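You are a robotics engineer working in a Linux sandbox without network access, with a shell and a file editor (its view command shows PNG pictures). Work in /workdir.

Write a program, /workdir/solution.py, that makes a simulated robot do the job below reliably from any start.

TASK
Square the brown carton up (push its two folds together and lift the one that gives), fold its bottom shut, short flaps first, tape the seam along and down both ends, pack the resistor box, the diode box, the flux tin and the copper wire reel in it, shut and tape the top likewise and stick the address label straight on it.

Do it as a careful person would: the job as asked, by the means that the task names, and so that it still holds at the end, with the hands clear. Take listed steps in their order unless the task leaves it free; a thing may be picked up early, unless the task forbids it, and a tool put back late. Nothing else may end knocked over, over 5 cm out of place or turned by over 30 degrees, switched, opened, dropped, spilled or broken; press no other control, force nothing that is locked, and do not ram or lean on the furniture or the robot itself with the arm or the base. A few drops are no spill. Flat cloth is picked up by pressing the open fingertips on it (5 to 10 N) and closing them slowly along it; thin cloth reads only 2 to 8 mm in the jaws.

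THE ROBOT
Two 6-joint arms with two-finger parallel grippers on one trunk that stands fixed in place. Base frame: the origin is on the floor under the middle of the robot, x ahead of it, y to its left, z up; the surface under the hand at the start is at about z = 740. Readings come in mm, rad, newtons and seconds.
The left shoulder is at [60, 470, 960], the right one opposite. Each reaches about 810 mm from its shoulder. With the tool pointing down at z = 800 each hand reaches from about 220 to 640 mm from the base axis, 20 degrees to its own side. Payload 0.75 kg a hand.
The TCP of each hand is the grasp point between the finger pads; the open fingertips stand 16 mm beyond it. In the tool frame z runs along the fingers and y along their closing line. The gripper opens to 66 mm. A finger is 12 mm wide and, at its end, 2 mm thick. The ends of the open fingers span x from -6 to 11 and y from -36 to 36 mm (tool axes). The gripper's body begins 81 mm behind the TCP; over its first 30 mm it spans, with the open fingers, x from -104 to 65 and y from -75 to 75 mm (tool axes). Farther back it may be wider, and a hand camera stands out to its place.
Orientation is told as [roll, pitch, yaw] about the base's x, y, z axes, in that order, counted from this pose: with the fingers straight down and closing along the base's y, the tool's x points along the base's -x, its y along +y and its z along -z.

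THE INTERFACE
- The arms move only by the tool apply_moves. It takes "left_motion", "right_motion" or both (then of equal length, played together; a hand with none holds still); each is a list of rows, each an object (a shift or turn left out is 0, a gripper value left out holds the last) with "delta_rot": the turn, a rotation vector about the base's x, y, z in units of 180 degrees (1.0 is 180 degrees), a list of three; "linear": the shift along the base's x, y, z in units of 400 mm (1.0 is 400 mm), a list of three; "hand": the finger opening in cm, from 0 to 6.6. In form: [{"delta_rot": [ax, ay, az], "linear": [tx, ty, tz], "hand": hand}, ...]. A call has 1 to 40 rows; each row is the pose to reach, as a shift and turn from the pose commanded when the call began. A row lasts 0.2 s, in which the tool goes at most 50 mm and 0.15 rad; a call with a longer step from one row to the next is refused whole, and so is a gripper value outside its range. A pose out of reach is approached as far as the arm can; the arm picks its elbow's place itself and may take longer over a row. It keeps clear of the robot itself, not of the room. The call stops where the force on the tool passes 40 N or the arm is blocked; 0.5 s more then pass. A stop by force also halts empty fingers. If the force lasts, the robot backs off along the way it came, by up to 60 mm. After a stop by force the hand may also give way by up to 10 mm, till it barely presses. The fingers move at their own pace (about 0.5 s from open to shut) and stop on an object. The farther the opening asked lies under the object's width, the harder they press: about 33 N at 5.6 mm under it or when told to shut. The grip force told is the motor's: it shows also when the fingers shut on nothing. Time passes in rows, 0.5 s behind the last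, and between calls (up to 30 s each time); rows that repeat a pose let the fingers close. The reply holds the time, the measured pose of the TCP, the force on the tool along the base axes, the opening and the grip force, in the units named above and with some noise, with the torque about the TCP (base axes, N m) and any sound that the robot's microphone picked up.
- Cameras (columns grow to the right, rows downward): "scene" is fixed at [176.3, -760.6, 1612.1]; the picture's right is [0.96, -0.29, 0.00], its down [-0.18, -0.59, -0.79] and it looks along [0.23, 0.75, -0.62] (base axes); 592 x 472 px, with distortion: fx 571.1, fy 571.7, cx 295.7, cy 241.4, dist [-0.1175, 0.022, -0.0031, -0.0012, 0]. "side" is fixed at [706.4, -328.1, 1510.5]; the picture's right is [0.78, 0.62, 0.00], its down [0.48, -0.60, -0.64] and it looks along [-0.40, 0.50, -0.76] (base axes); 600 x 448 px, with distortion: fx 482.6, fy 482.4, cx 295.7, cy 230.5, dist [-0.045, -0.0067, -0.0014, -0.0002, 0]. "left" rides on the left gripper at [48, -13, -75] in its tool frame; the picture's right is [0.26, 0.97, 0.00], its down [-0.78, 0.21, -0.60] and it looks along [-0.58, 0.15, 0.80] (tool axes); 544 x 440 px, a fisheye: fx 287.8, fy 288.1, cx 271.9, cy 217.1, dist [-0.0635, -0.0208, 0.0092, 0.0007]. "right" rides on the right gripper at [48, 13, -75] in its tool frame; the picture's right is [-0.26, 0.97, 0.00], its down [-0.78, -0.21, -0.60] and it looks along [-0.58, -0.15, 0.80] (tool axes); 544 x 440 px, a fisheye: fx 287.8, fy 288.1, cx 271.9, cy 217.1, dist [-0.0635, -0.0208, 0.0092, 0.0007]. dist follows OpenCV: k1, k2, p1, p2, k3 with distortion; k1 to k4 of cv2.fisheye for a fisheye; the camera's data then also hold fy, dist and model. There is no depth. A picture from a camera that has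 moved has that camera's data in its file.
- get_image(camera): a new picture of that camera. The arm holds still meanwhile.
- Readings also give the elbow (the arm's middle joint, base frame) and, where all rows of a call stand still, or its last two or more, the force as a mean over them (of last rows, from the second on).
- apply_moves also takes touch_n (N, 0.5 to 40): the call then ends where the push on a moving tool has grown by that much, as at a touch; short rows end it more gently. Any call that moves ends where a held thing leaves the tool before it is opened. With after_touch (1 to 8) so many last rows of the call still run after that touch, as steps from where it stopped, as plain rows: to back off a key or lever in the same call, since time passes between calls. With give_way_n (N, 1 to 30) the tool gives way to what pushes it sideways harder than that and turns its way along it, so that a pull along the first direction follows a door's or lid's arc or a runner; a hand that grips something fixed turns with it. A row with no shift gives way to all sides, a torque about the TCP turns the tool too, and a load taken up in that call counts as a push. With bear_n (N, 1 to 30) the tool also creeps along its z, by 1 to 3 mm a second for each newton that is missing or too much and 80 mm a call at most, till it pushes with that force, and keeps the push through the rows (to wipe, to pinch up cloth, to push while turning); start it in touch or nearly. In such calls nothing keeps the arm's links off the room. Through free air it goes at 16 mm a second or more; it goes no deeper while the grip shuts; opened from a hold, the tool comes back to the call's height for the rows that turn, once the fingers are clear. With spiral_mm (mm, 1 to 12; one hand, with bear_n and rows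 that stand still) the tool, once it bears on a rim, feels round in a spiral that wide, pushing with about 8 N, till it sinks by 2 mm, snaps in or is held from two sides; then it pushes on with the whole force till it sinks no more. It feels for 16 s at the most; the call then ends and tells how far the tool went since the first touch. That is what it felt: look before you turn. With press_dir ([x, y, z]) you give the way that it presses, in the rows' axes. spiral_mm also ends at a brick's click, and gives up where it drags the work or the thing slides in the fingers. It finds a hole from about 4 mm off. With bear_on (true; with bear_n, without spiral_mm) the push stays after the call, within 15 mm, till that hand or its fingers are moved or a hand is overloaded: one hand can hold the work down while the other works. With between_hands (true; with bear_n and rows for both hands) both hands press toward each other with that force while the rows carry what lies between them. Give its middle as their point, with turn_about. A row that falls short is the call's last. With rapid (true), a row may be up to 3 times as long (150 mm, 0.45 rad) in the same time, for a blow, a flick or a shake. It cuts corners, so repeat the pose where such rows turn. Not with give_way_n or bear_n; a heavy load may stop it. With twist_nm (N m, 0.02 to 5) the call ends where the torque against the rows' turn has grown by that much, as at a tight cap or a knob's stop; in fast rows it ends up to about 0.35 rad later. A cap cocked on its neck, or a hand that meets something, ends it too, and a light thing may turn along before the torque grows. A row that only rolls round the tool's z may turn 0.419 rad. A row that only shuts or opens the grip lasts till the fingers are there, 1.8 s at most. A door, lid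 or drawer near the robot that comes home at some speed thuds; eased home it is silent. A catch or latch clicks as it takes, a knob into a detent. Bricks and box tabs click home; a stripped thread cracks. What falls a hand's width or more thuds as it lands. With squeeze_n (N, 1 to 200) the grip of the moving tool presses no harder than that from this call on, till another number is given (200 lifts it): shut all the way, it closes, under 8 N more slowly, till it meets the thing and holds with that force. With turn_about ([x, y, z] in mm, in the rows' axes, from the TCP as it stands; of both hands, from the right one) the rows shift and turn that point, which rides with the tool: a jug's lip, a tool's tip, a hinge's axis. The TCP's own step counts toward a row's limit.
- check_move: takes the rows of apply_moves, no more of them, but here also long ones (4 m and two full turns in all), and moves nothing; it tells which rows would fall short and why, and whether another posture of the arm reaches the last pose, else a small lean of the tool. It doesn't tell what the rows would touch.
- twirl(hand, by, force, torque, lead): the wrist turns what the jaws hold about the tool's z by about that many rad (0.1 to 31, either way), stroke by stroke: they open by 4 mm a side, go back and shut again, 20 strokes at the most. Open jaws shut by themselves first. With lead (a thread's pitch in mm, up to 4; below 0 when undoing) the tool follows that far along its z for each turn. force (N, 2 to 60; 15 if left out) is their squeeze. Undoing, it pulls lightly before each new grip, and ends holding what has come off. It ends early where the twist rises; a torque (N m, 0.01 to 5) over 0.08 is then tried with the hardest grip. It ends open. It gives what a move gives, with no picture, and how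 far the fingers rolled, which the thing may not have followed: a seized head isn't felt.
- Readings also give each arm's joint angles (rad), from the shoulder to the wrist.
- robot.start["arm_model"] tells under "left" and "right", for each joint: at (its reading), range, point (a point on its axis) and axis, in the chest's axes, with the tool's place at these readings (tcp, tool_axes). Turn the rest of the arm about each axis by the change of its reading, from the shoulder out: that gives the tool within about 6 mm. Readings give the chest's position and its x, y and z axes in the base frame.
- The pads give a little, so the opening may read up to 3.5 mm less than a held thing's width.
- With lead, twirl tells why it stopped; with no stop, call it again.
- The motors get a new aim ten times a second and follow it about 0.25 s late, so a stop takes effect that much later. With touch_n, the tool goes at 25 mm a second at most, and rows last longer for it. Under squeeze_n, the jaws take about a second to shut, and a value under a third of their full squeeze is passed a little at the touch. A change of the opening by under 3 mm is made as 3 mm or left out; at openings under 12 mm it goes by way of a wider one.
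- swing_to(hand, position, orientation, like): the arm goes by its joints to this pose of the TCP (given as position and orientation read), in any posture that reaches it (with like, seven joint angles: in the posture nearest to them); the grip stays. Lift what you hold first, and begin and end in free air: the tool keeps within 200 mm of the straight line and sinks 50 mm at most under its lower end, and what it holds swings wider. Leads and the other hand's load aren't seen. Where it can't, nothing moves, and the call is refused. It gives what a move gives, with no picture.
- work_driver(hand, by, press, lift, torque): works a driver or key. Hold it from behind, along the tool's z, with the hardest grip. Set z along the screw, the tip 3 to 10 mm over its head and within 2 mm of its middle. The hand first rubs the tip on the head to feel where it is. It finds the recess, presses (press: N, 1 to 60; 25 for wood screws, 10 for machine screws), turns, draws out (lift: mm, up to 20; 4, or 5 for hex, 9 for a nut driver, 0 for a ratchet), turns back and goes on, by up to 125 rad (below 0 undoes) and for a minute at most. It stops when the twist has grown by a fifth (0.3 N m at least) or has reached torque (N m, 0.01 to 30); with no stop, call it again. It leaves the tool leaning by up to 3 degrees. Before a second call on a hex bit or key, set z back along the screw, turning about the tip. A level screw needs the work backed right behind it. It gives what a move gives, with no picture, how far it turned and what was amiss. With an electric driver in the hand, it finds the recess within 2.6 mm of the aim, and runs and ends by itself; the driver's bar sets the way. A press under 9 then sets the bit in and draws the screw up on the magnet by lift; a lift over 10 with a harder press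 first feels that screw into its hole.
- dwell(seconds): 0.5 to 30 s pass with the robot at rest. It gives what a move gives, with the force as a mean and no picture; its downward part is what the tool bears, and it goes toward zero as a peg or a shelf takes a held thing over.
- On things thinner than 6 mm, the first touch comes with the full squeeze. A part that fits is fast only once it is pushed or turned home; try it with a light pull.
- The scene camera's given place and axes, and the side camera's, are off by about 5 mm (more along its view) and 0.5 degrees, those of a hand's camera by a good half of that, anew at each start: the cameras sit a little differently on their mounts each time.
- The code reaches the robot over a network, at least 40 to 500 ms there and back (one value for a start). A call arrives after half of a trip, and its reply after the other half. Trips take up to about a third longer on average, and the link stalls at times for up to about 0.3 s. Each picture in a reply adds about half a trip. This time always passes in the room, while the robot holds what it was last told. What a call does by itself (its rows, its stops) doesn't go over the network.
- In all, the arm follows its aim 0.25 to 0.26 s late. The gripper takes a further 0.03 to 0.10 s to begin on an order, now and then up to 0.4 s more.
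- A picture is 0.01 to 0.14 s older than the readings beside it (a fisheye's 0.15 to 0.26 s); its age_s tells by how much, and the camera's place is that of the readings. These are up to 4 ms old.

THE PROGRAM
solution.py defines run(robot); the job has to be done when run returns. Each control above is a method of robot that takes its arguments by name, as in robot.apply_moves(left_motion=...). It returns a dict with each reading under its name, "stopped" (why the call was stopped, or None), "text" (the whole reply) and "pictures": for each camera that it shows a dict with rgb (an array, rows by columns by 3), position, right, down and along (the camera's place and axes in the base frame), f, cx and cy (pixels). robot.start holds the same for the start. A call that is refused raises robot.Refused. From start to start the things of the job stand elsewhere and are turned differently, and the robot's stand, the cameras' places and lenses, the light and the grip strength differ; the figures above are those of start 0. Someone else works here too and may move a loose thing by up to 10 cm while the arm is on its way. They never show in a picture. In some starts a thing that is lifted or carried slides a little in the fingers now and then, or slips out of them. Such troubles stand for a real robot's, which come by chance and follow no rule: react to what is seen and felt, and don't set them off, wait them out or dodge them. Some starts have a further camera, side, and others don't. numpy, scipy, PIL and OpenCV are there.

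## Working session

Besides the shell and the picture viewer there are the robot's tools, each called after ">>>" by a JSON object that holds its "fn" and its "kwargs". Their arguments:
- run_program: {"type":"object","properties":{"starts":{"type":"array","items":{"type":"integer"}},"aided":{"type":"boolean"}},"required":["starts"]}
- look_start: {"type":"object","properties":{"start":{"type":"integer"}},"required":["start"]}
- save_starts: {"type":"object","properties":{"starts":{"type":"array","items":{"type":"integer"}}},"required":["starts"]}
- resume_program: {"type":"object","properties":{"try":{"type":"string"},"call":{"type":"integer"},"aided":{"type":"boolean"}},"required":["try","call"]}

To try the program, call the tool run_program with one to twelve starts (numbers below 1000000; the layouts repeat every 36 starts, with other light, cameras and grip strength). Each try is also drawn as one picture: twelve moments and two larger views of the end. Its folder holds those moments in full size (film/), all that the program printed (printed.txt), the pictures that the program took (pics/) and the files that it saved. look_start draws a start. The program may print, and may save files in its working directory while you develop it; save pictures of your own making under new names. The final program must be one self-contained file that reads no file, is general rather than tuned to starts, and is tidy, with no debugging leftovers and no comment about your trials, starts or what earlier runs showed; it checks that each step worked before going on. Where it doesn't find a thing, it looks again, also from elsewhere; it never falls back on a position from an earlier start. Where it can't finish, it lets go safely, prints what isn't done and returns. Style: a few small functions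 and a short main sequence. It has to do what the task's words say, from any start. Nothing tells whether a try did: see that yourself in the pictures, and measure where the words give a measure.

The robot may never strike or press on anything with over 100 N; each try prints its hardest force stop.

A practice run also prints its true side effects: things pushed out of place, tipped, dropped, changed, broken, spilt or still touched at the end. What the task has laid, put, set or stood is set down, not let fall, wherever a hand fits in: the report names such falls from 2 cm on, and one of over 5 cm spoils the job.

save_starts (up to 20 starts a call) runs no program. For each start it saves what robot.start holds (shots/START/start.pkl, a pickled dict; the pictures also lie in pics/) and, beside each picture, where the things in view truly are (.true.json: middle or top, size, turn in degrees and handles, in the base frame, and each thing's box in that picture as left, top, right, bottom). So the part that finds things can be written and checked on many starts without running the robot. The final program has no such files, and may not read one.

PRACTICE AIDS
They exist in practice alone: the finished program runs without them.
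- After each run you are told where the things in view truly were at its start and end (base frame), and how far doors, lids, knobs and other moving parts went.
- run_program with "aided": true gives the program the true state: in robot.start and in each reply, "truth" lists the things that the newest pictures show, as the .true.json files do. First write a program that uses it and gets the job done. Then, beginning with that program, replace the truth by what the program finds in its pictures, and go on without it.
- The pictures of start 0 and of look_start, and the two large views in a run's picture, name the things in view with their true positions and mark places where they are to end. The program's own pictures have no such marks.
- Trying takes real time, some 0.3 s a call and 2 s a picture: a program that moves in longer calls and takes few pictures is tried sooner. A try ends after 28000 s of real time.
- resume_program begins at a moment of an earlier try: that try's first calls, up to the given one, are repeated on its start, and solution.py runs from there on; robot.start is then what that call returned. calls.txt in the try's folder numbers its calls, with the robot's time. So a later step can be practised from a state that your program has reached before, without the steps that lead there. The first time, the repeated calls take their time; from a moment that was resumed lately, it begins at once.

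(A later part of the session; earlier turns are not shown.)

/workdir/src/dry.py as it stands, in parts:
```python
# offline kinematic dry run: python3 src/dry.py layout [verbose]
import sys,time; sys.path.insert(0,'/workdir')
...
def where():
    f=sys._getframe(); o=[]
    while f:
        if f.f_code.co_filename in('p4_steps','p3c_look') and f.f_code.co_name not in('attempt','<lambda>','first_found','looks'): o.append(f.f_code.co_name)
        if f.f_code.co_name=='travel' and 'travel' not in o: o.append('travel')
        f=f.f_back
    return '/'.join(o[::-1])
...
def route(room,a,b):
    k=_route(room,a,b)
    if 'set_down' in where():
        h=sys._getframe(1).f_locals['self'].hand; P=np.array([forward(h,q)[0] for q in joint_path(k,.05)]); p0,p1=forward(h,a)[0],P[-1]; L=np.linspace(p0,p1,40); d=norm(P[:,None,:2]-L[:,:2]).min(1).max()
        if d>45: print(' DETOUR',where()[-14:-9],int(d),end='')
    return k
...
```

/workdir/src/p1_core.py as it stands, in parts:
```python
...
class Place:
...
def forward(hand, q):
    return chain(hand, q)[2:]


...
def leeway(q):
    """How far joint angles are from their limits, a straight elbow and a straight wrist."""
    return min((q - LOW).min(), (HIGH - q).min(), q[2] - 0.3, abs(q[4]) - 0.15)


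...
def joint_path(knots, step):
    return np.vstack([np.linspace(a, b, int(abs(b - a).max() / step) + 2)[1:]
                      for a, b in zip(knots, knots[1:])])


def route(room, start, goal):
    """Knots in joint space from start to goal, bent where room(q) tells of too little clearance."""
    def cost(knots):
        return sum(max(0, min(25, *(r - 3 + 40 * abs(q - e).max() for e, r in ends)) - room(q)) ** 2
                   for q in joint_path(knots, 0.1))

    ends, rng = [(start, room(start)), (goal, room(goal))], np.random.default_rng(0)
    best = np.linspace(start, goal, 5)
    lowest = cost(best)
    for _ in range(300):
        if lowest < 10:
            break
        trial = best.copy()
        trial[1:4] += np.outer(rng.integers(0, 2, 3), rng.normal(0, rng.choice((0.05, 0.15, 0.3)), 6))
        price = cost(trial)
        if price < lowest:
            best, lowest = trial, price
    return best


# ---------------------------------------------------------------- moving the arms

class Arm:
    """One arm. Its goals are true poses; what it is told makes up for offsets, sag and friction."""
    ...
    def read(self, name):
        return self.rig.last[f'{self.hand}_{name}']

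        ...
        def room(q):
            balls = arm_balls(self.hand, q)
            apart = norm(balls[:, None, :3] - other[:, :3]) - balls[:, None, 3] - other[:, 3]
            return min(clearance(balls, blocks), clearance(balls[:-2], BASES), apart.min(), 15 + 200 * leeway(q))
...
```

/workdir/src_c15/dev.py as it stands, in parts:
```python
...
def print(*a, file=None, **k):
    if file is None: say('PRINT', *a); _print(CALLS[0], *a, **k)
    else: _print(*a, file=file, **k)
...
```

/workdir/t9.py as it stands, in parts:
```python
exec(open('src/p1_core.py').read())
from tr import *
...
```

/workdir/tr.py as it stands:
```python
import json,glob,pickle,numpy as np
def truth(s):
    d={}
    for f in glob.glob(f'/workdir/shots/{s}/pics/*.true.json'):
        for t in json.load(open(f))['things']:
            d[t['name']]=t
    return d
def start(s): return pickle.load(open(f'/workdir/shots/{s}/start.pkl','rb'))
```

```bash
cd /workdir && cat > t39.py <<'EOF'
import sys
src=open('src/dry.py').read()
src=src.replace("if d>45: print(' DETOUR',where()[-14:-9],int(d),end='')","""if d>75:
            Q=joint_path([a,b],.1); print('\\n DETOUR',h,int(d),p0.round(),p1.round(),[int(room(q)) for q in Q],[int(15+200*leeway(q)) for q in Q],[int(forward(h,q)[0][2]) for q in Q])""")
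exec(src)
EOF
python3 t39.py "0,2,3,6,7,8" pack 2>&1 | grep DETOUR | cut -c1-420
```

```text
 DETOUR left 191 [360.  30. 879.] [352. -15. 878.] [24, 22, 21, 19, 18, 16, 15, 14, 14, 13, 13, 14, 14, 15, 16, 17, 19, 21, 23, 26] [145, 144, 144, 144, 144, 144, 144, 144, 144, 144, 144, 144, 144, 144, 144, 144, 144, 143, 141, 138] [876, 875, 873, 872, 870, 869, 869, 868, 868, 868, 868, 868, 869, 870, 871, 872, 873, 874, 876, 878]
 DETOUR left 329 [324. -79. 883.] [346. -96. 882.] [27, 25, 23, 21, 20, 19, 18, 17, 16, 15, 14, 13, 13, 13, 13, 14, 14, 16, 17, 19, 21, 24, 26, 30] [60, 61, 61, 62, 62, 63, 63, 64, 64, 65, 65, 65, 66, 66, 67, 67, 68, 68, 69, 69, 70, 70, 71, 71] [880, 878, 876, 874, 873, 872, 870, 870, 869, 868, 868, 868, 868, 868, 869, 870, 870, 872, 873, 874, 876, 878, 880, 882]
 DETOUR left 198 [322. 154. 881.] [306. -31. 881.] [26, 23, 21, 20, 18, 17, 16, 15, 15, 14, 14, 15, 15, 15, 16, 17, 16, 16, 15, 15, 14, 14, 14, 15, 15, 16, 17, 18, 20, 22, 24, 26, 28] [119, 139, 159, 158, 157, 157, 156, 156, 155, 154, 154, 153, 153, 152, 151, 151, 150, 150, 149, 148, 148, 147, 147, 146, 145, 145, 144, 143, 143, 142, 142, 141, 140] [879, 878, 877, 875, 874, 873, 873, 872, 871, 870, 870, 870, 869, 869,
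 DETOUR left 174 [331.  36. 881.] [305. -43. 881.] [26, 24, 22, 21, 20, 19, 18, 18, 18, 18, 18, 18, 18, 18, 18, 18, 18, 19, 20, 21, 23, 24, 26, 28] [132, 132, 132, 132, 132, 132, 132, 132, 132, 133, 133, 133, 133, 133, 133, 133, 133, 133, 133, 133, 133, 133, 134, 134] [879, 877, 876, 875, 874, 873, 872, 872, 871, 871, 871, 871, 871, 871, 871, 872, 873, 873, 874, 875, 876, 878, 879, 881]
 DETOUR left 177 [470. -73. 932.] [303. 327. 965.] [80, 81, 82, 83, 83, 66, 48, 28, 14, 16, 19, 21, 22, 23, 24, 24, 25, 25, 26] [97, 106, 115, 124, 133, 142, 151, 160, 169, 178, 187, 196, 191, 184, 178, 172, 165, 159, 152] [933, 935, 937, 939, 941, 943, 945, 947, 949, 951, 953, 954, 956, 958, 959, 961, 962, 963, 965]
 DETOUR right 245 [318.  37. 881.] [ 400. -104.  881.] [26, 24, 22, 20, 19, 17, 16, 16, 15, 15, 15, 15, 15, 15, 16, 17, 16, 16, 15, 15, 15, 15, 15, 15, 16, 17, 18, 20, 21, 23, 26, 28] [131, 130, 129, 128, 127, 126, 125, 124, 123, 122, 121, 120, 119, 117, 116, 115, 114, 113, 112, 111, 110, 109, 108, 107, 106, 105, 104, 103, 102, 101, 100, 99] [879, 878, 877, 876, 875, 874, 873, 872, 871, 871, 870, 870, 869, 869, 869, 
 DETOUR right 279 [454.  17. 879.] [472. -73. 880.] [24, 23, 22, 21, 20, 19, 19, 18, 18, 18, 19, 19, 20, 20, 21, 22, 23, 23, 24, 25, 26, 27] [89, 88, 87, 85, 84, 83, 81, 80, 79, 77, 76, 75, 73, 72, 71, 69, 68, 67, 66, 64, 63, 62] [878, 877, 876, 875, 875, 874, 874, 873, 873, 873, 873, 873, 873, 874, 874, 874, 875, 876, 876, 877, 878, 879]
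 DETOUR left 256 [430.  27. 879.] [393. -23. 879.] [24, 22, 21, 20, 19, 18, 18, 18, 18, 18, 18, 17, 17, 18, 18, 19, 20, 21, 22, 24, 26] [100, 100, 100, 101, 101, 102, 102, 103, 103, 104, 104, 105, 105, 106, 106, 107, 107, 108, 108, 108, 109] [877, 876, 874, 873, 872, 872, 871, 871, 870, 870, 870, 870, 871, 871, 872, 873, 874, 875, 876, 877, 879]
```

```bash
cd /workdir && cat ed.py && python3 - <<'EOF'
import re
p='src/p1_core.py'; s=open(p).read()
s=s.replace("""    best = np.linspace(start, goal, 5)
    lowest = cost(best)
""","""    best = straight = np.linspace(start, goal, 5)
    lowest = cost(best)
""")
s=s.replace("""            best, lowest = trial, price
    return best
""","""            best, lowest = trial, price
    for joints, share in itertools.product((*np.eye(6), np.ones(6)), (1, 0.7, 0.4)):
        trial = best - share * joints * (best - straight)
        if abs(trial - best).max() > 0.01 and cost(trial) <= max(lowest, 10):
            best = trial
    return best
""")
open(p,'w').write(s)
EOF
(python3 src/dry.py "*range(18)" pack > /tmp/a.txt 2>&1 & python3 src/dry.py "*range(18,36)" pack > /tmp/b.txt 2>&1; wait); cat /tmp/a.txt /tmp/b.txt | grep -o "^[0-9]*\|DETOUR [a-z_/]* [0-9]*" | tr '\n' ' '
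```

```text
# from ed import *; f('p4_steps'); sub(a,b); between(a,b,new); save()
S={}
def f(name): save(); S['p']=f'/workdir/src/{name}.py'; S['s']=open(S['p']).read()
def sub(a,b,n=1):
    c=S['s'].count(a); assert c>=1,('missing',a); assert n==0 or c==n,('count',c,a)
    S['s']=S['s'].replace(a,b)
def between(a,b,new):
    s=S['s']; i=s.index(a); j=s.index(b,i) if b else len(s); S['s']=s[:i]+new+s[j:]
def save():
    if S: open(S['p'],'w').write(S['s'])
0 DETOUR et_do 64 DETOUR et_do 60 1 DETOUR et_do 47 2 DETOUR et_do 45 DETOUR et_do 59 3 DETOUR et_do 59 DETOUR et_do 69 4 DETOUR et_do 49 DETOUR et_do 62 5 DETOUR et_do 60 DETOUR et_do 48 6 DETOUR et_do 46 DETOUR et_do 54 DETOUR et_do 45 7 DETOUR et_do 56 DETOUR et_do 48 DETOUR et_do 62 8 DETOUR et_do 49 9 DETOUR et_do 50 DETOUR et_do 56 DETOUR et_do 47 10 DETOUR et_do 60 DETOUR et_do 51 DETOUR et_do 56 11 DETOUR et_do 54 12 13 DETOUR et_do 48 DETOUR et_do 51 14 DETOUR et_do 50 15 DETOUR et_do 50 DETOUR et_do 57 16 17 DETOUR et_do 55 18 DETOUR et_do 49 DETOUR et_do 62 19 DETOUR et_do 45 DETOUR et_do 46 20 DETOUR et_do 45 DETOUR et_do 58 21 DETOUR et_do 71 DETOUR et_do 50 22 DETOUR et_do 51 23 DETOUR et_do 46 24 DETOUR et_do 51 25 DETOUR et_do 49 DETOUR et_do 57 26 DETOUR et_do 46 27 DETOUR et_do 47 DETOUR et_do 62 28 DETOUR et_do 90 DETOUR et_do 63 DETOUR et_do 60 29 DETOUR et_do 46 30 DETOUR et_do 52 DETOUR et_do 47 DETOUR et_do 64 31 DETOUR et_do 78 32 DETOUR et_do 49 33 DETOUR et_do 48 DETOUR et_do 60 34 DETOUR et_do 48 DETOUR et_do 56 35 DETOUR et_do 53 DETOUR et_do 68 
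```

```bash
cd /workdir && python3 mk.py quit=8 && cat src/dev.py | sed -n 1,169p | cut -c1-220 | head -120; cat d.sh gl.sh
```

```text
# ================================================================ DEV HARNESS
import pickle, base64, zlib, sys, time
LOG, STATES, CALLS = [], {}, [0]
I = lambda v: ','.join('%d' % round(x) for x in v)
def say(*a):
    with open('dev.txt', 'a') as f: print('%d' % CALLS[0], *a, file=f)
def whence():
    f = sys._getframe(); o = []
    while f:
        n = f.f_code.co_name
        if n in STEPNAMES and n not in o: o.append(n)
        f = f.f_back
    return '/'.join(o[::-1])
_call = Rig.call
def call(self, name, **a):
    CALLS[0] += 1
    _call(self, name, **a)
    t = self.last['text']
    if name != 'get_image' and name != 'dwell':
        extra = ' '.join(l for l in t.split('\n') if 'heard' in l or 'out of reach' in l)
        say('   .', whence(), 't%d' % self.last['t'], *['%s %s e%s F%s w%.0f' % (h[0], I(a_.tip()), I(a_.error()[:3]), I(a_.read('ft_force')), a_.width())
            for h, a_ in self.arms.items() if h + '_motion' in a or a.get('hand') == h], self.last['stopped'] or '', extra)
Rig.call = call
_photograph = photograph
def photograph(arm):
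    v = _photograph(arm); v.truth = {t['name']: t for t in arm.rig.last.get('truth', [])}
    v.record = dict(hand=v.hand, q=v.q, picture=arm.rig.last['pictures'][arm.hand], offsets=arm.offsets, mount=arm.mount, call=CALLS[0], width=arm.width(),
                    other={h: (a.joints() + a.offsets, a.width()) for h, a in arm.rig.arms.items()})
    if 'calibrate' in whence(): LOG.append(dict(kind='cal', views=[v.record]))
    return v
def truths(g, views, enough):
    T = {}
    for v in views: T.update(v.truth)
    for c in ('side', 'scene'):
        if enough(T) or not AIDED[0]: break
        if c in CAMS: g.call('get_image', camera=c); T.update({t['name']: t for t in g.last['truth']})
    return T
def plain(x):
    if isinstance(x, Place): return ('Place', x.p, x.yaw, x.shape)
    if isinstance(x, dict): return {k: plain(v) for k, v in x.items()}
    return x
def rich(x):
    if isinstance(x, tuple) and len(x) == 4 and isinstance(x[0], str): return Place(x[1], x[2], **x[3])
    if isinstance(x, dict): return {k: rich(v) for k, v in x.items()}
    return x
def show(x):
    if x is None: return 'None'
    if isinstance(x, Place): return '%s y%.0f ' % (I(x.p), x.yaw) + ' '.join(k[0] + (v if isinstance(v, str) else '%d' % v) for k, v in x.shape.items() if k != 'size')
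    if isinstance(x, tuple): return 'a%.0f %s' % (x[0], I(x[1]))
    return str(x)
WALLS = ('front', 'back', 'left', 'right')
def wall_centres(T):
    ax = [-vec(*T[k]['axis']) for k in ('brown carton left wall', 'brown carton right wall', 'brown carton back wall') if k in T]
    if not ax: return None, {}
    a = ax[0] / norm(ax[0]); C = {}
    for w in WALLS:
        t = T.get('brown carton' if w == 'front' else f'brown carton {w} wall')
        if t: C[w] = vec(*t['centre']); continue
        for end, s in (('top', 1), ('bottom', -1)):
            t = T.get(f'brown carton {w} {end} flap')
            if t: C[w] = vec(*t['pivot']) - s * a * (51 if w in ('front', 'back') else 47)
    return a, C
def true_carton(g, views):
    def enough(T):
        a, C = wall_centres(T)
        return len(C) == 4 and (sum('top flap' in k for k in T) == 4 or sum('bottom flap' in k for k in T) == 4)
    T = truths(g, views, enough); a, C = wall_centres(T)
    if len(C) < 3: return None, T
    for w, o, p, q in (('front', 'back', 'left', 'right'), ('back', 'front', 'left', 'right'), ('left', 'right', 'front', 'back'), ('right', 'left', 'front', 'back')):
        if w not in C: C[w] = C[p] + C[q] - C[o]
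    c = sum(C.values()) / 4; u = C['left'] - C['right']; u /= norm(u)
    lie = 'standing' if abs(a[2]) > .7 else 'on end' if abs(u[2]) > .7 else 'lying'
    d = u if lie == 'standing' else a; yaw = np.degrees(np.arctan2(d[1], d[0])); ref = 25 if lie == 'standing' else 0
    yaw = (yaw - ref + 90) % 180 - 90 + ref; F = turn(Z, yaw) @ LIES[lie]; up = 'top' if a @ F[:, 2] > 0 else 'bottom'; low = 'bottom' if up == 'top' else 'top'
    loc = {w: (C[w] - c) @ F for w in WALLS}; names = {}
    names['near'], names['far'] = sorted(('left', 'right'), key=lambda w: loc[w][0]); names['right'], names['left'] = sorted(('front', 'back'), key=lambda w: loc[w][1])
    w = loc[names['left']] - loc[names['right']]; th = next(180 - T[k]['now'] if 'back' in k else T[k]['now'] for k in ('brown carton right wall', 'brown carton left wall', 'brown carton back wall') if k in T)
    shear = th if (w[0] > 0) == (th < 90) else 180 - th
    prior = g.carton.shape if g.carton else {}
    flaps = {k: T.get(f'brown carton {w} {up} flap', {'now': prior.get(k, 0)})['now'] for k, w in names.items()}
    tilt = np.degrees(np.arccos(min(1, abs((a if lie == 'standing' else u if lie == 'on end' else np.cross(a, u))[2]))))
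    return carton_at(c, yaw, lie=lie, shear=shear, closed=up == 'top', **flaps, tilt=tilt), T
def true_good(g, name, views):
    T = truths(g, views, lambda T: name in T); t = T.get(name)
    return t and Place(t['centre'], t['yaw'], size=GOODS[name]), T
def true_label(g, views):
    T = truths(g, views, lambda T: 'address label' in T); t = T.get('address label')
    return t and Place(t['centre'], t['yaw'] + 90), T
def true_gun(g, views):
    T = truths(g, views, lambda T: 'red tape gun' in T); t = T.get('red tape gun')
    return t and Place(t['centre'], t['yaw'], tilt=t['tilt']), T
def true_grip(g, view):
    T = truths(g, [view], lambda T: 'red tape gun' in T); t = T.get('red tape gun'); p, R = g.left.pose()
    if not t: return None, T
    c, h = (vec(*t['centre']) - p) @ R, (vec(*t['handles'][0]) - p) @ R; d = c - h
    a = np.degrees(np.arctan2(d[2], -d[0])); b = np.degrees(np.arcsin(d[1] / norm(d)) - np.arctan2(17, 93))
    return (a, c + gun_axes(a) @ turn(Z, b) @ (142.5, -51.5, 0)), T
def wrap(kind):
    real, true = globals().get('fit_' + kind), globals()['true_' + kind]
    def fit(g, *a):
        views = a[-1] if isinstance(a[-1], list) else [a[-1]]; prior = plain(dict(seen=g.seen, carton=g.carton, known=g.known, gun=g.gun, grip=g.grip, label=g.label))
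        t0 = time.process_time(); got = real(g, *a) if kind in REAL else None; dt = time.process_time() - t0
        t, T = true(g, *a) if AIDED[0] else (None, {})
        LOG.append(dict(kind=kind, args=a[:-1], views=[v.record for v in views], prior=prior, true=plain(t), T=T, got=plain(got), where=whence(), call=CALLS[0]))
        say(whence(), kind, *a[:-1], 'TRUE', show(t), *(['GOT', show(got), 'q' + I(100 * np.array(QUALITY)), '%.1fs' % dt] if kind in REAL else []))
        return got if kind in REAL else t
    globals()['fit_' + kind] = fit
true_packed, true_stuck = true_good, true_label
for kind in ('carton', 'good', 'label', 'gun', 'grip', 'packed', 'stuck'): wrap(kind)
_print = print
def print(*a, file=None, **k):
    if file is None: say('PRINT', *a); _print(CALLS[0], *a, **k)
    else: _print(*a, file=file, **k)
AIDED, CAMS, FAILS = [True], ['scene'], []
def state(g):
    return dict(g={k: plain(getattr(g, k)) for k in vars(g) if k not in ('robot', 'last', 'arms', 'left', 'right', 'survey', 'taken')}, cams=CAMS,
                arms={h: {k: v for k, v in vars(a).items() if k != 'rig'} for h, a in g.arms.items()}, call=CALLS[0], t=g.last['t'])
_roll_tape = roll_tape
#!/bin/bash
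# d.sh RUN START FROM TO [grep -v pattern]
awk -v a=$3 -v b=$4 '$1>=a && $1<=b' /workdir/runs/$1_start$2/dev.txt | sed -E 's/ +\. / /; s/(clear_table|square_up|pack_all|stand_on_top|stand_on_bottom)\///; s/ +$//' | cut -c1-170
#!/bin/bash
./d.sh $1 ${2:-11} 0 3000 | grep "DROPPED\|gun TRUE\|PRINT\|stopped\|slide.*79[0-9] \|slide.*8[2-5][0-9] " | sed 's/return_gun/rg/; s/take_gun.reach_gun/tr/' | cut -c1-120 | head -60
```

>>> {"fn": "run_program", "kwargs": {"starts": [15,29,31,32,11,44,48,49,52,53,57,62], "aided": true}}

```text
start 15: the program ran to its end; ended at 1792 s after 798 calls; force stops 0; side effects: none; picture: runs/108_start15/film.png
truly, at the start (base frame, mm): resistor box middle [300.0, -3.0, 755.0], turned 63.0 degrees; brown carton inside top [414.0, 323.0, 818.0], turned -98.0 degrees; diode box middle [398.0, -7.0, 754.0], turned -88.0 degrees; flux tin middle [393.0, -95.0, 753.0], turned 74.0 degrees; copper wire reel middle [286.0, -109.0, 756.0], turned -88.0 degrees; address label middle [504.0, -41.0, 815.0], turned -86.0 degrees; brown carton right bottom flap middle [347.0, 146.0, 744.0], turned to -0.0 degrees (shut 90.0, open 0.0); black banana plug middle [279.0, -192.0, 746.0], turned 90.0 degrees; brown carton back bottom flap middle [349.0, 181.0, 751.0], turned to 0.0 degrees (shut 90.0, open 0.0); blue banana plug middle [341.0, -189.0, 746.0], turned 90.0 degrees; brown carton right wall middle [431.0, 133.0, 744.0], turned to 2.0 degrees (shut 90.0, open 0.0); label feeder middle [530.0, -39.0, 777.0], turned -86.0 degrees; brown carton back wall middle [437.0, 168.0, 751.0], turned to 178.0 degrees (shut 90.0, open 0.0); brown carton left bottom flap middle [380.0, 364.0, 748.0], turned to 0.0 degrees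 (shut 90.0, open 0.0); red banana plug middle [310.0, -227.0, 746.0], turned 90.0 degrees; green banana plug middle [248.0, -225.0, 746.0], turned 90.0 degrees
truly, at the end (base frame, mm): brown carton middle [421.0, 123.0, 792.0], turned -146.0 degrees; address label middle [392.0, 158.0, 845.0], turned -56.0 degrees; red banana plug middle [310.0, -227.0, 746.0], turned 90.0 degrees; green banana plug middle [248.0, -225.0, 746.0], turned 90.0 degrees; black banana plug middle [279.0, -192.0, 746.0], turned 90.0 degrees; yellow banana plug middle [372.0, -223.0, 746.0], turned 90.0 degrees; blue banana plug middle [341.0, -189.0, 746.0], turned 90.0 degrees; brown carton back top flap middle [351.0, 215.0, 843.0], turned to 90.2 degrees (shut 90.0, open 0.0); brown carton left top flap middle [437.0, 225.0, 834.0], turned to 98.5 degrees (shut 90.0, open 0.0); brown carton back wall middle [329.0, 246.0, 792.0], turned to 92.5 degrees (shut 90.0, open 0.0); red tape gun middle [435.0, 541.0, 769.0], turned 1.0 degrees; brown carton front top flap middle [399.0, 155.0, 843.0], turned to 90.5 degrees (shut 90.0, open 0.0); brown carton left wall middle [467.0, 248.0, 792.0], turned to 87.5 degrees (shut 90.0, open 0.0); brown carton right top flap middle [313.0, 144.0, 836.0], turned to 95.4 degrees (shut 90.0, open 0.0); wiring chart middle [637.0, -390.0, 894.0], turned -90.0 degrees; brown carton right wall middle [282.0, 122.0, 792.0], turned to 87.5 degrees (shut 90.0, open 0.0)
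truly, parts that move: brown carton right bottom flap turns from 90 (shut) to 0 (open) degrees: -0 at the start, -0 to 166.3 on the way, 89.7 at the end; brown carton back bottom flap turns from 90 (shut) to 0 (open) degrees: 0 at the start, -7.8 to 90.6 on the way, 90 at the end; brown carton right wall turns from 90 (shut) to 0 (open) degrees: 2 at the start, 2 to 135 on the way, 87.5 at the end; brown carton back wall turns from 90 (shut) to 0 (open) degrees: 178 at the start, 45 to 178 on the way, 92.5 at the end; brown carton left bottom flap turns from 90 (shut) to 0 (open) degrees: 0 at the start, 0 to 163.5 on the way, 89.7 at the end; brown carton right top flap turns from 90 (shut) to 0 (open) degrees: -0 at the start, -0 to 163.1 on the way, 95.4 at the end; brown carton back top flap turns from 90 (shut) to 0 (open) degrees: 0 at the start, -96.1 to 90.5 on the way, 90.2 at the end; brown carton front bottom flap turns from 90 (shut) to 0 (open) degrees: 0 at the start, -1.5 to 90.5 on the way, 90 at the end
360 rips [4, 1, 3, 5, 2, 3]
388 bare []
737 rips [4, 1, 2, 5, 2, 4]
766 bare []
798 DONE t1792

start 29: the program ran to its end; ended at 1716 s after 826 calls; force stops 0; side effects: none; picture: runs/108_start29/film.png
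truly, at the start (base frame, mm): resistor box middle [361.0, 56.0, 755.0], turned -94.0 degrees; brown carton inside top [401.0, 371.0, 818.0], turned -95.0 degrees; diode box middle [473.0, 37.0, 754.0], turned 172.0 degrees; flux tin middle [427.0, -40.0, 753.0], turned -179.0 degrees; copper wire reel middle [340.0, -59.0, 756.0], turned 142.0 degrees; address label middle [586.0, 70.0, 815.0], turned -88.0 degrees; brown carton left bottom flap middle [364.0, 410.0, 748.0], turned to 0.0 degrees (shut 90.0, open 0.0); brown carton left wall middle [449.0, 402.0, 748.0], turned to 2.0 degrees (shut 90.0, open 0.0); brown carton front bottom flap middle [357.0, 375.0, 742.0], turned to 0.0 degrees (shut 90.0, open 0.0); brown carton left top flap middle [533.0, 394.0, 748.0], turned to 0.0 degrees (shut 90.0, open 0.0); red tape gun middle [494.0, 603.0, 769.0], turned -1.0 degrees; brown carton front top flap middle [534.0, 358.0, 742.0], turned to 0.0 degrees (shut 90.0, open 0.0); brown carton back bottom flap middle [343.0, 226.0, 751.0], turned to 0.0 degrees (shut 90.0, open 0.0); brown carton back wall middle [432.0, 217.0, 751.0], turned to 178.0 degrees (shut 90.0, open 0.0); brown carton right wall middle [428.0, 182.0, 744.0], turned to 2.0 degrees (shut 90.0, open 0.0); brown carton back top flap middle [520.0, 209.0, 751.0], turned to 0.0 degrees (shut 90.0, open 0.0)
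truly, at the end (base frame, mm): brown carton middle [417.0, 123.0, 792.0], turned -146.0 degrees; address label middle [390.0, 157.0, 845.0], turned -55.0 degrees; green banana plug middle [348.0, -174.0, 746.0], turned 90.0 degrees; brown carton back top flap middle [347.0, 216.0, 843.0], turned to 90.3 degrees (shut 90.0, open 0.0); red banana plug middle [410.0, -176.0, 746.0], turned 90.0 degrees; black banana plug middle [379.0, -141.0, 746.0], turned 90.0 degrees; brown carton left top flap middle [434.0, 225.0, 833.0], turned to 98.7 degrees (shut 90.0, open 0.0); brown carton back wall middle [326.0, 247.0, 792.0], turned to 92.5 degrees (shut 90.0, open 0.0); blue banana plug middle [441.0, -138.0, 746.0], turned 90.0 degrees; yellow banana plug middle [472.0, -172.0, 746.0], turned 90.0 degrees; brown carton left wall middle [464.0, 247.0, 792.0], turned to 87.5 degrees (shut 90.0, open 0.0); brown carton front top flap middle [396.0, 155.0, 843.0], turned to 90.5 degrees (shut 90.0, open 0.0); brown carton right top flap middle [309.0, 145.0, 834.0], turned to 97.7 degrees (shut 90.0, open 0.0); red tape gun middle [495.0, 601.0, 769.0], turned 0.0 degrees; brown carton right wall middle [278.0, 123.0, 792.0], turned to 87.5 degrees (shut 90.0, open 0.0)
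truly, parts that move: brown carton left bottom flap turns from 90 (shut) to 0 (open) degrees: 0 at the start, 0 to 165.8 on the way, 89.7 at the end; brown carton left wall turns from 90 (shut) to 0 (open) degrees: 2 at the start, 2 to 135 on the way, 87.5 at the end; brown carton front bottom flap turns from 90 (shut) to 0 (open) degrees: 0 at the start, -1.5 to 90.6 on the way, 90 at the end; brown carton left top flap turns from 90 (shut) to 0 (open) degrees: 0 at the start, -9.2 to 166.7 on the way, 98.7 at the end; brown carton front top flap turns from 90 (shut) to 0 (open) degrees: 0 at the start, -95.7 to 90.5 on the way, 90.5 at the end; brown carton back bottom flap turns from 90 (shut) to 0 (open) degrees: 0 at the start, -7.4 to 90.6 on the way, 90 at the end; brown carton back wall turns from 90 (shut) to 0 (open) degrees: 178 at the start, 45 to 178 on the way, 92.5 at the end; brown carton right wall turns from 90 (shut) to 0 (open) degrees: 2 at the start, 2 to 135 on the way, 87.5 at the end
332 rips [3, 1, 3, 5, 2, 3]
363 bare []
765 rips [4, 1, 2, 5, 2, 4]
793 bare []
826 DONE t1715

start 31: the program ran to its end; ended at 1688 s after 885 calls; force stops 0; side effects: none; picture: runs/108_start31/film.png
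truly, at the start (base frame, mm): resistor box middle [322.0, 62.0, 755.0], turned 128.0 degrees; brown carton inside top [340.0, 382.0, 818.0], turned -100.0 degrees; diode box middle [412.0, 45.0, 754.0], turned -89.0 degrees; flux tin middle [540.0, 206.0, 753.0], turned -61.0 degrees; copper wire reel middle [398.0, -35.0, 756.0], turned 98.0 degrees; address label middle [521.0, 40.0, 815.0], turned -92.0 degrees; brown carton right wall middle [353.0, 192.0, 744.0], turned to 2.0 degrees (shut 90.0, open 0.0); brown carton right bottom flap middle [270.0, 206.0, 744.0], turned to -0.0 degrees (shut 90.0, open 0.0); brown carton back wall middle [359.0, 226.0, 751.0], turned to 178.0 degrees (shut 90.0, open 0.0); brown carton back bottom flap middle [272.0, 241.0, 751.0], turned to 0.0 degrees (shut 90.0, open 0.0); black banana plug middle [329.0, -142.0, 746.0], turned 90.0 degrees; brown carton left bottom flap middle [306.0, 423.0, 748.0], turned to 0.0 degrees (shut 90.0, open 0.0); blue banana plug middle [391.0, -139.0, 746.0], turned 90.0 degrees; brown carton left wall middle [390.0, 409.0, 748.0], turned to 2.0 degrees (shut 90.0, open 0.0); green banana plug middle [298.0, -175.0, 746.0], turned 90.0 degrees; brown carton front bottom flap middle [297.0, 389.0, 742.0], turned to 0.0 degrees (shut 90.0, open 0.0)
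truly, at the end (base frame, mm): brown carton middle [421.0, 122.0, 792.0], turned -146.0 degrees; address label middle [393.0, 155.0, 845.0], turned -56.0 degrees; green banana plug middle [298.0, -175.0, 746.0], turned 90.0 degrees; red banana plug middle [360.0, -177.0, 746.0], turned 90.0 degrees; brown carton back top flap middle [351.0, 214.0, 843.0], turned to 90.3 degrees (shut 90.0, open 0.0); black banana plug middle [329.0, -142.0, 746.0], turned 90.0 degrees; yellow banana plug middle [422.0, -173.0, 746.0], turned 90.0 degrees; brown carton left top flap middle [438.0, 224.0, 835.0], turned to 96.9 degrees (shut 90.0, open 0.0); blue banana plug middle [391.0, -139.0, 746.0], turned 90.0 degrees; brown carton back wall middle [330.0, 246.0, 792.0], turned to 92.6 degrees (shut 90.0, open 0.0); brown carton left wall middle [468.0, 246.0, 792.0], turned to 87.4 degrees (shut 90.0, open 0.0); brown carton front top flap middle [399.0, 153.0, 843.0], turned to 90.5 degrees (shut 90.0, open 0.0); brown carton right top flap middle [313.0, 144.0, 835.0], turned to 96.5 degrees (shut 90.0, open 0.0); red tape gun middle [469.0, 587.0, 769.0], turned -1.0 degrees; wiring chart middle [687.0, -340.0, 894.0], turned -90.0 degrees; brown carton right wall middle [282.0, 122.0, 792.0], turned to 87.4 degrees (shut 90.0, open 0.0)
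truly, parts that move: brown carton right wall turns from 90 (shut) to 0 (open) degrees: 2 at the start, 2 to 135 on the way, 87.4 at the end; brown carton right bottom flap turns from 90 (shut) to 0 (open) degrees: -0 at the start, -0 to 166.3 on the way, 89.7 at the end; brown carton back wall turns from 90 (shut) to 0 (open) degrees: 178 at the start, 45 to 178 on the way, 92.6 at the end; brown carton back bottom flap turns from 90 (shut) to 0 (open) degrees: 0 at the start, -7.8 to 90.6 on the way, 90 at the end; brown carton left bottom flap turns from 90 (shut) to 0 (open) degrees: 0 at the start, 0 to 167.2 on the way, 89.7 at the end; brown carton left wall turns from 90 (shut) to 0 (open) degrees: 2 at the start, 2 to 135 on the way, 87.4 at the end; brown carton front bottom flap turns from 90 (shut) to 0 (open) degrees: 0 at the start, -3.4 to 90.5 on the way, 90 at the end; brown carton back top flap turns from 90 (shut) to 0 (open) degrees: 0 at the start, -99 to 90.5 on the way, 90.3 at the end
418 rips [2, 4, 1, 1, 2, 5, 2, 2]
449 bare []
825 rips [4, 1, 1, 1, 6, 1, 3, 1]
853 bare []
885 DONE t1688

start 32: the program ran to its end; ended at 1618 s after 786 calls; force stops 0; side effects: none; picture: runs/108_start32/film.png
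truly, at the start (base frame, mm): resistor box middle [368.0, 70.0, 755.0], turned 3.0 degrees; brown carton inside top [375.0, 388.0, 818.0], turned -84.0 degrees; diode box middle [467.0, 77.0, 754.0], turned -118.0 degrees; flux tin middle [430.0, -46.0, 753.0], turned 23.0 degrees; copper wire reel middle [313.0, -57.0, 756.0], turned -19.0 degrees; address label middle [575.0, 7.0, 815.0], turned -104.0 degrees; brown carton left bottom flap middle [332.0, 419.0, 748.0], turned to 0.0 degrees (shut 90.0, open 0.0); brown carton left wall middle [416.0, 428.0, 748.0], turned to 2.0 degrees (shut 90.0, open 0.0); brown carton front bottom flap middle [331.0, 384.0, 742.0], turned to 0.0 degrees (shut 90.0, open 0.0); brown carton left top flap middle [501.0, 436.0, 748.0], turned to 0.0 degrees (shut 90.0, open 0.0); red tape gun middle [470.0, 600.0, 769.0], turned -3.0 degrees; brown carton front top flap middle [508.0, 401.0, 742.0], turned to 0.0 degrees (shut 90.0, open 0.0); wiring chart middle [688.0, -340.0, 894.0], turned -90.0 degrees; brown carton back bottom flap middle [346.0, 235.0, 751.0], turned to 0.0 degrees (shut 90.0, open 0.0); brown carton back wall middle [434.0, 243.0, 751.0], turned to 178.0 degrees (shut 90.0, open 0.0); brown carton right bottom flap middle [353.0, 200.0, 744.0], turned to -0.0 degrees (shut 90.0, open 0.0)
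truly, at the end (base frame, mm): brown carton middle [431.0, 131.0, 792.0], turned -145.0 degrees; address label middle [403.0, 164.0, 845.0], turned -55.0 degrees; green banana plug middle [298.0, -174.0, 746.0], turned 90.0 degrees; red banana plug middle [360.0, -176.0, 746.0], turned 90.0 degrees; brown carton back top flap middle [359.0, 222.0, 843.0], turned to 90.3 degrees (shut 90.0, open 0.0); black banana plug middle [329.0, -141.0, 746.0], turned 90.0 degrees; yellow banana plug middle [422.0, -172.0, 746.0], turned 90.0 degrees; blue banana plug middle [391.0, -138.0, 746.0], turned 90.0 degrees; brown carton left top flap middle [445.0, 234.0, 835.0], turned to 96.2 degrees (shut 90.0, open 0.0); brown carton back wall middle [337.0, 254.0, 792.0], turned to 92.6 degrees (shut 90.0, open 0.0); brown carton front top flap middle [409.0, 163.0, 843.0], turned to 90.5 degrees (shut 90.0, open 0.0); brown carton left wall middle [476.0, 257.0, 792.0], turned to 87.4 degrees (shut 90.0, open 0.0); brown carton right top flap middle [322.0, 151.0, 834.0], turned to 97.8 degrees (shut 90.0, open 0.0); red tape gun middle [472.0, 600.0, 769.0], turned -3.0 degrees; wiring chart middle [688.0, -340.0, 894.0], turned -90.0 degrees; brown carton right wall middle [292.0, 128.0, 792.0], turned to 87.4 degrees (shut 90.0, open 0.0)
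truly, parts that move: brown carton left bottom flap turns from 90 (shut) to 0 (open) degrees: 0 at the start, 0 to 165.5 on the way, 89.7 at the end; brown carton left wall turns from 90 (shut) to 0 (open) degrees: 2 at the start, 2 to 135 on the way, 87.4 at the end; brown carton front bottom flap turns from 90 (shut) to 0 (open) degrees: 0 at the start, -1.5 to 90.6 on the way, 90 at the end; brown carton left top flap turns from 90 (shut) to 0 (open) degrees: 0 at the start, -7.8 to 165.1 on the way, 96.2 at the end; brown carton front top flap turns from 90 (shut) to 0 (open) degrees: 0 at the start, -92.4 to 90.5 on the way, 90.5 at the end; brown carton back bottom flap turns from 90 (shut) to 0 (open) degrees: 0 at the start, -7 to 90.6 on the way, 90 at the end; brown carton back wall turns from 90 (shut) to 0 (open) degrees: 178 at the start, 45 to 178 on the way, 92.6 at the end; brown carton right bottom flap turns from 90 (shut) to 0 (open) degrees: -0 at the start, -0 to 167 on the way, 89.7 at the end
346 rips [2, 4, 1, 1, 2, 5, 1, 3]
376 bare []
728 rips [3, 1, 3, 4, 2, 3, 1]
756 bare []
786 DONE t1618

start 11: the program ran to its end; ended at 1621 s after 839 calls; force stops 0; side effects: none; picture: runs/108_start11/film.png
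truly, at the start (base frame, mm): resistor box middle [330.0, 131.0, 755.0], turned -6.0 degrees; brown carton inside top [471.0, 393.0, 818.0], turned -90.0 degrees; diode box middle [440.0, 62.0, 754.0], turned 129.0 degrees; flux tin middle [408.0, -56.0, 753.0], turned -114.0 degrees; copper wire reel middle [310.0, -6.0, 756.0], turned -13.0 degrees; address label middle [550.0, 47.0, 815.0], turned -80.0 degrees; black banana plug middle [329.0, -142.0, 746.0], turned 90.0 degrees; blue banana plug middle [391.0, -139.0, 746.0], turned 90.0 degrees; green banana plug middle [298.0, -175.0, 746.0], turned 90.0 degrees; red banana plug middle [360.0, -177.0, 746.0], turned 90.0 degrees; yellow banana plug middle [422.0, -173.0, 746.0], turned 90.0 degrees; brown carton front bottom flap middle [426.0, 392.0, 742.0], turned to 0.0 degrees (shut 90.0, open 0.0); brown carton right bottom flap middle [432.0, 207.0, 744.0], turned to -0.0 degrees (shut 90.0, open 0.0); brown carton left bottom flap middle [430.0, 428.0, 748.0], turned to 0.0 degrees (shut 90.0, open 0.0); brown carton back bottom flap middle [427.0, 243.0, 751.0], turned to 0.0 degrees (shut 90.0, open 0.0); label feeder middle [575.0, 51.0, 777.0], turned -80.0 degrees
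truly, at the end (base frame, mm): brown carton middle [424.0, 126.0, 792.0], turned -148.0 degrees; address label middle [397.0, 162.0, 845.0], turned -57.0 degrees; green banana plug middle [298.0, -175.0, 746.0], turned 90.0 degrees; red banana plug middle [360.0, -177.0, 746.0], turned 90.0 degrees; brown carton back top flap middle [358.0, 220.0, 843.0], turned to 90.2 degrees (shut 90.0, open 0.0); black banana plug middle [329.0, -142.0, 746.0], turned 90.0 degrees; yellow banana plug middle [422.0, -173.0, 746.0], turned 90.0 degrees; brown carton left top flap middle [444.0, 227.0, 837.0], turned to 93.6 degrees (shut 90.0, open 0.0); brown carton back wall middle [337.0, 252.0, 792.0], turned to 92.6 degrees (shut 90.0, open 0.0); blue banana plug middle [391.0, -139.0, 746.0], turned 90.0 degrees; brown carton front top flap middle [404.0, 158.0, 843.0], turned to 90.4 degrees (shut 90.0, open 0.0); brown carton right top flap middle [317.0, 151.0, 834.0], turned to 97.6 degrees (shut 90.0, open 0.0); brown carton left wall middle [475.0, 249.0, 792.0], turned to 87.4 degrees (shut 90.0, open 0.0); red tape gun middle [438.0, 590.0, 769.0], turned 3.0 degrees; brown carton right wall middle [286.0, 130.0, 792.0], turned to 87.4 degrees (shut 90.0, open 0.0); wiring chart middle [687.0, -340.0, 894.0], turned -90.0 degrees
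truly, parts that move: brown carton front bottom flap turns from 90 (shut) to 0 (open) degrees: 0 at the start, -1.5 to 90.5 on the way, 90 at the end; brown carton right bottom flap turns from 90 (shut) to 0 (open) degrees: -0 at the start, -0 to 164.6 on the way, 89.7 at the end; brown carton left bottom flap turns from 90 (shut) to 0 (open) degrees: 0 at the start, 0 to 164.3 on the way, 89.7 at the end; brown carton back bottom flap turns from 90 (shut) to 0 (open) degrees: 0 at the start, -7.3 to 90.5 on the way, 90 at the end; brown carton right wall turns from 90 (shut) to 0 (open) degrees: 2 at the start, 2 to 135 on the way, 87.4 at the end; brown carton left wall turns from 90 (shut) to 0 (open) degrees: 2 at the start, 2 to 135 on the way, 87.4 at the end; brown carton back wall turns from 90 (shut) to 0 (open) degrees: 178 at the start, 45 to 178 on the way, 92.6 at the end; brown carton left top flap turns from 90 (shut) to 0 (open) degrees: 0 at the start, -6.5 to 161.4 on the way, 93.6 at the end
375 rips [3, 1, 2, 5, 2, 2]
406 bare []
774 rips [4, 1, 2, 6, 1, 3, 1]
805 bare []
839 DONE t1621

start 44: the program ran to its end; ended at 1625 s after 832 calls; force stops 0; side effects: none; picture: runs/108_start44/film.png
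truly, at the start (base frame, mm): resistor box middle [318.0, 65.0, 755.0], turned -17.0 degrees; brown carton inside top [385.0, 353.0, 818.0], turned -95.0 degrees; diode box middle [423.0, 25.0, 754.0], turned -166.0 degrees; flux tin middle [453.0, -61.0, 753.0], turned 81.0 degrees; copper wire reel middle [332.0, -50.0, 756.0], turned 75.0 degrees; address label middle [565.0, -47.0, 815.0], turned -84.0 degrees; brown carton left bottom flap middle [348.0, 392.0, 748.0], turned to 0.0 degrees (shut 90.0, open 0.0); brown carton front bottom flap middle [341.0, 357.0, 742.0], turned to 0.0 degrees (shut 90.0, open 0.0); brown carton left wall middle [433.0, 384.0, 748.0], turned to 2.0 degrees (shut 90.0, open 0.0); red tape gun middle [443.0, 551.0, 769.0], turned 1.0 degrees; brown carton left top flap middle [517.0, 376.0, 748.0], turned to 0.0 degrees (shut 90.0, open 0.0); brown carton back bottom flap middle [327.0, 208.0, 751.0], turned to 0.0 degrees (shut 90.0, open 0.0); brown carton front top flap middle [518.0, 341.0, 742.0], turned to 0.0 degrees (shut 90.0, open 0.0); brown carton back wall middle [416.0, 200.0, 751.0], turned to 178.0 degrees (shut 90.0, open 0.0); black banana plug middle [329.0, -192.0, 746.0], turned 90.0 degrees; brown carton right bottom flap middle [328.0, 173.0, 744.0], turned to -0.0 degrees (shut 90.0, open 0.0)
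truly, at the end (base frame, mm): brown carton middle [426.0, 125.0, 792.0], turned -146.0 degrees; address label middle [397.0, 162.0, 845.0], turned -54.0 degrees; green banana plug middle [298.0, -225.0, 746.0], turned 90.0 degrees; red banana plug middle [360.0, -227.0, 746.0], turned 90.0 degrees; black banana plug middle [329.0, -192.0, 746.0], turned 90.0 degrees; brown carton back top flap middle [356.0, 217.0, 843.0], turned to 90.2 degrees (shut 90.0, open 0.0); blue banana plug middle [391.0, -189.0, 746.0], turned 90.0 degrees; yellow banana plug middle [422.0, -223.0, 746.0], turned 90.0 degrees; brown carton left top flap middle [442.0, 227.0, 836.0], turned to 95.0 degrees (shut 90.0, open 0.0); brown carton back wall middle [334.0, 249.0, 792.0], turned to 92.6 degrees (shut 90.0, open 0.0); red tape gun middle [440.0, 546.0, 769.0], turned 4.0 degrees; brown carton front top flap middle [404.0, 157.0, 843.0], turned to 90.5 degrees (shut 90.0, open 0.0); brown carton left wall middle [472.0, 250.0, 792.0], turned to 87.4 degrees (shut 90.0, open 0.0); brown carton right top flap middle [318.0, 147.0, 835.0], turned to 96.3 degrees (shut 90.0, open 0.0); brown carton right wall middle [287.0, 124.0, 792.0], turned to 87.4 degrees (shut 90.0, open 0.0); wiring chart middle [687.0, -390.0, 894.0], turned -90.0 degrees
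truly, parts that move: brown carton left bottom flap turns from 90 (shut) to 0 (open) degrees: 0 at the start, 0 to 162 on the way, 89.7 at the end; brown carton front bottom flap turns from 90 (shut) to 0 (open) degrees: 0 at the start, -1.5 to 90.5 on the way, 90 at the end; brown carton left wall turns from 90 (shut) to 0 (open) degrees: 2 at the start, 2 to 135 on the way, 87.4 at the end; brown carton left top flap turns from 90 (shut) to 0 (open) degrees: 0 at the start, -9.4 to 163 on the way, 95 at the end; brown carton back bottom flap turns from 90 (shut) to 0 (open) degrees: 0 at the start, -7.2 to 90.4 on the way, 90 at the end; brown carton front top flap turns from 90 (shut) to 0 (open) degrees: 0 at the start, -94.6 to 90.5 on the way, 90.5 at the end; brown carton back wall turns from 90 (shut) to 0 (open) degrees: 178 at the start, 45 to 178 on the way, 92.6 at the end; brown carton right bottom flap turns from 90 (shut) to 0 (open) degrees: -0 at the start, -0 to 162.2 on the way, 89.7 at the end
352 rips [3, 1, 3, 5, 2, 2]
381 bare []
775 rips [4, 1, 2, 5, 2, 3]
803 bare []
832 DONE t1624

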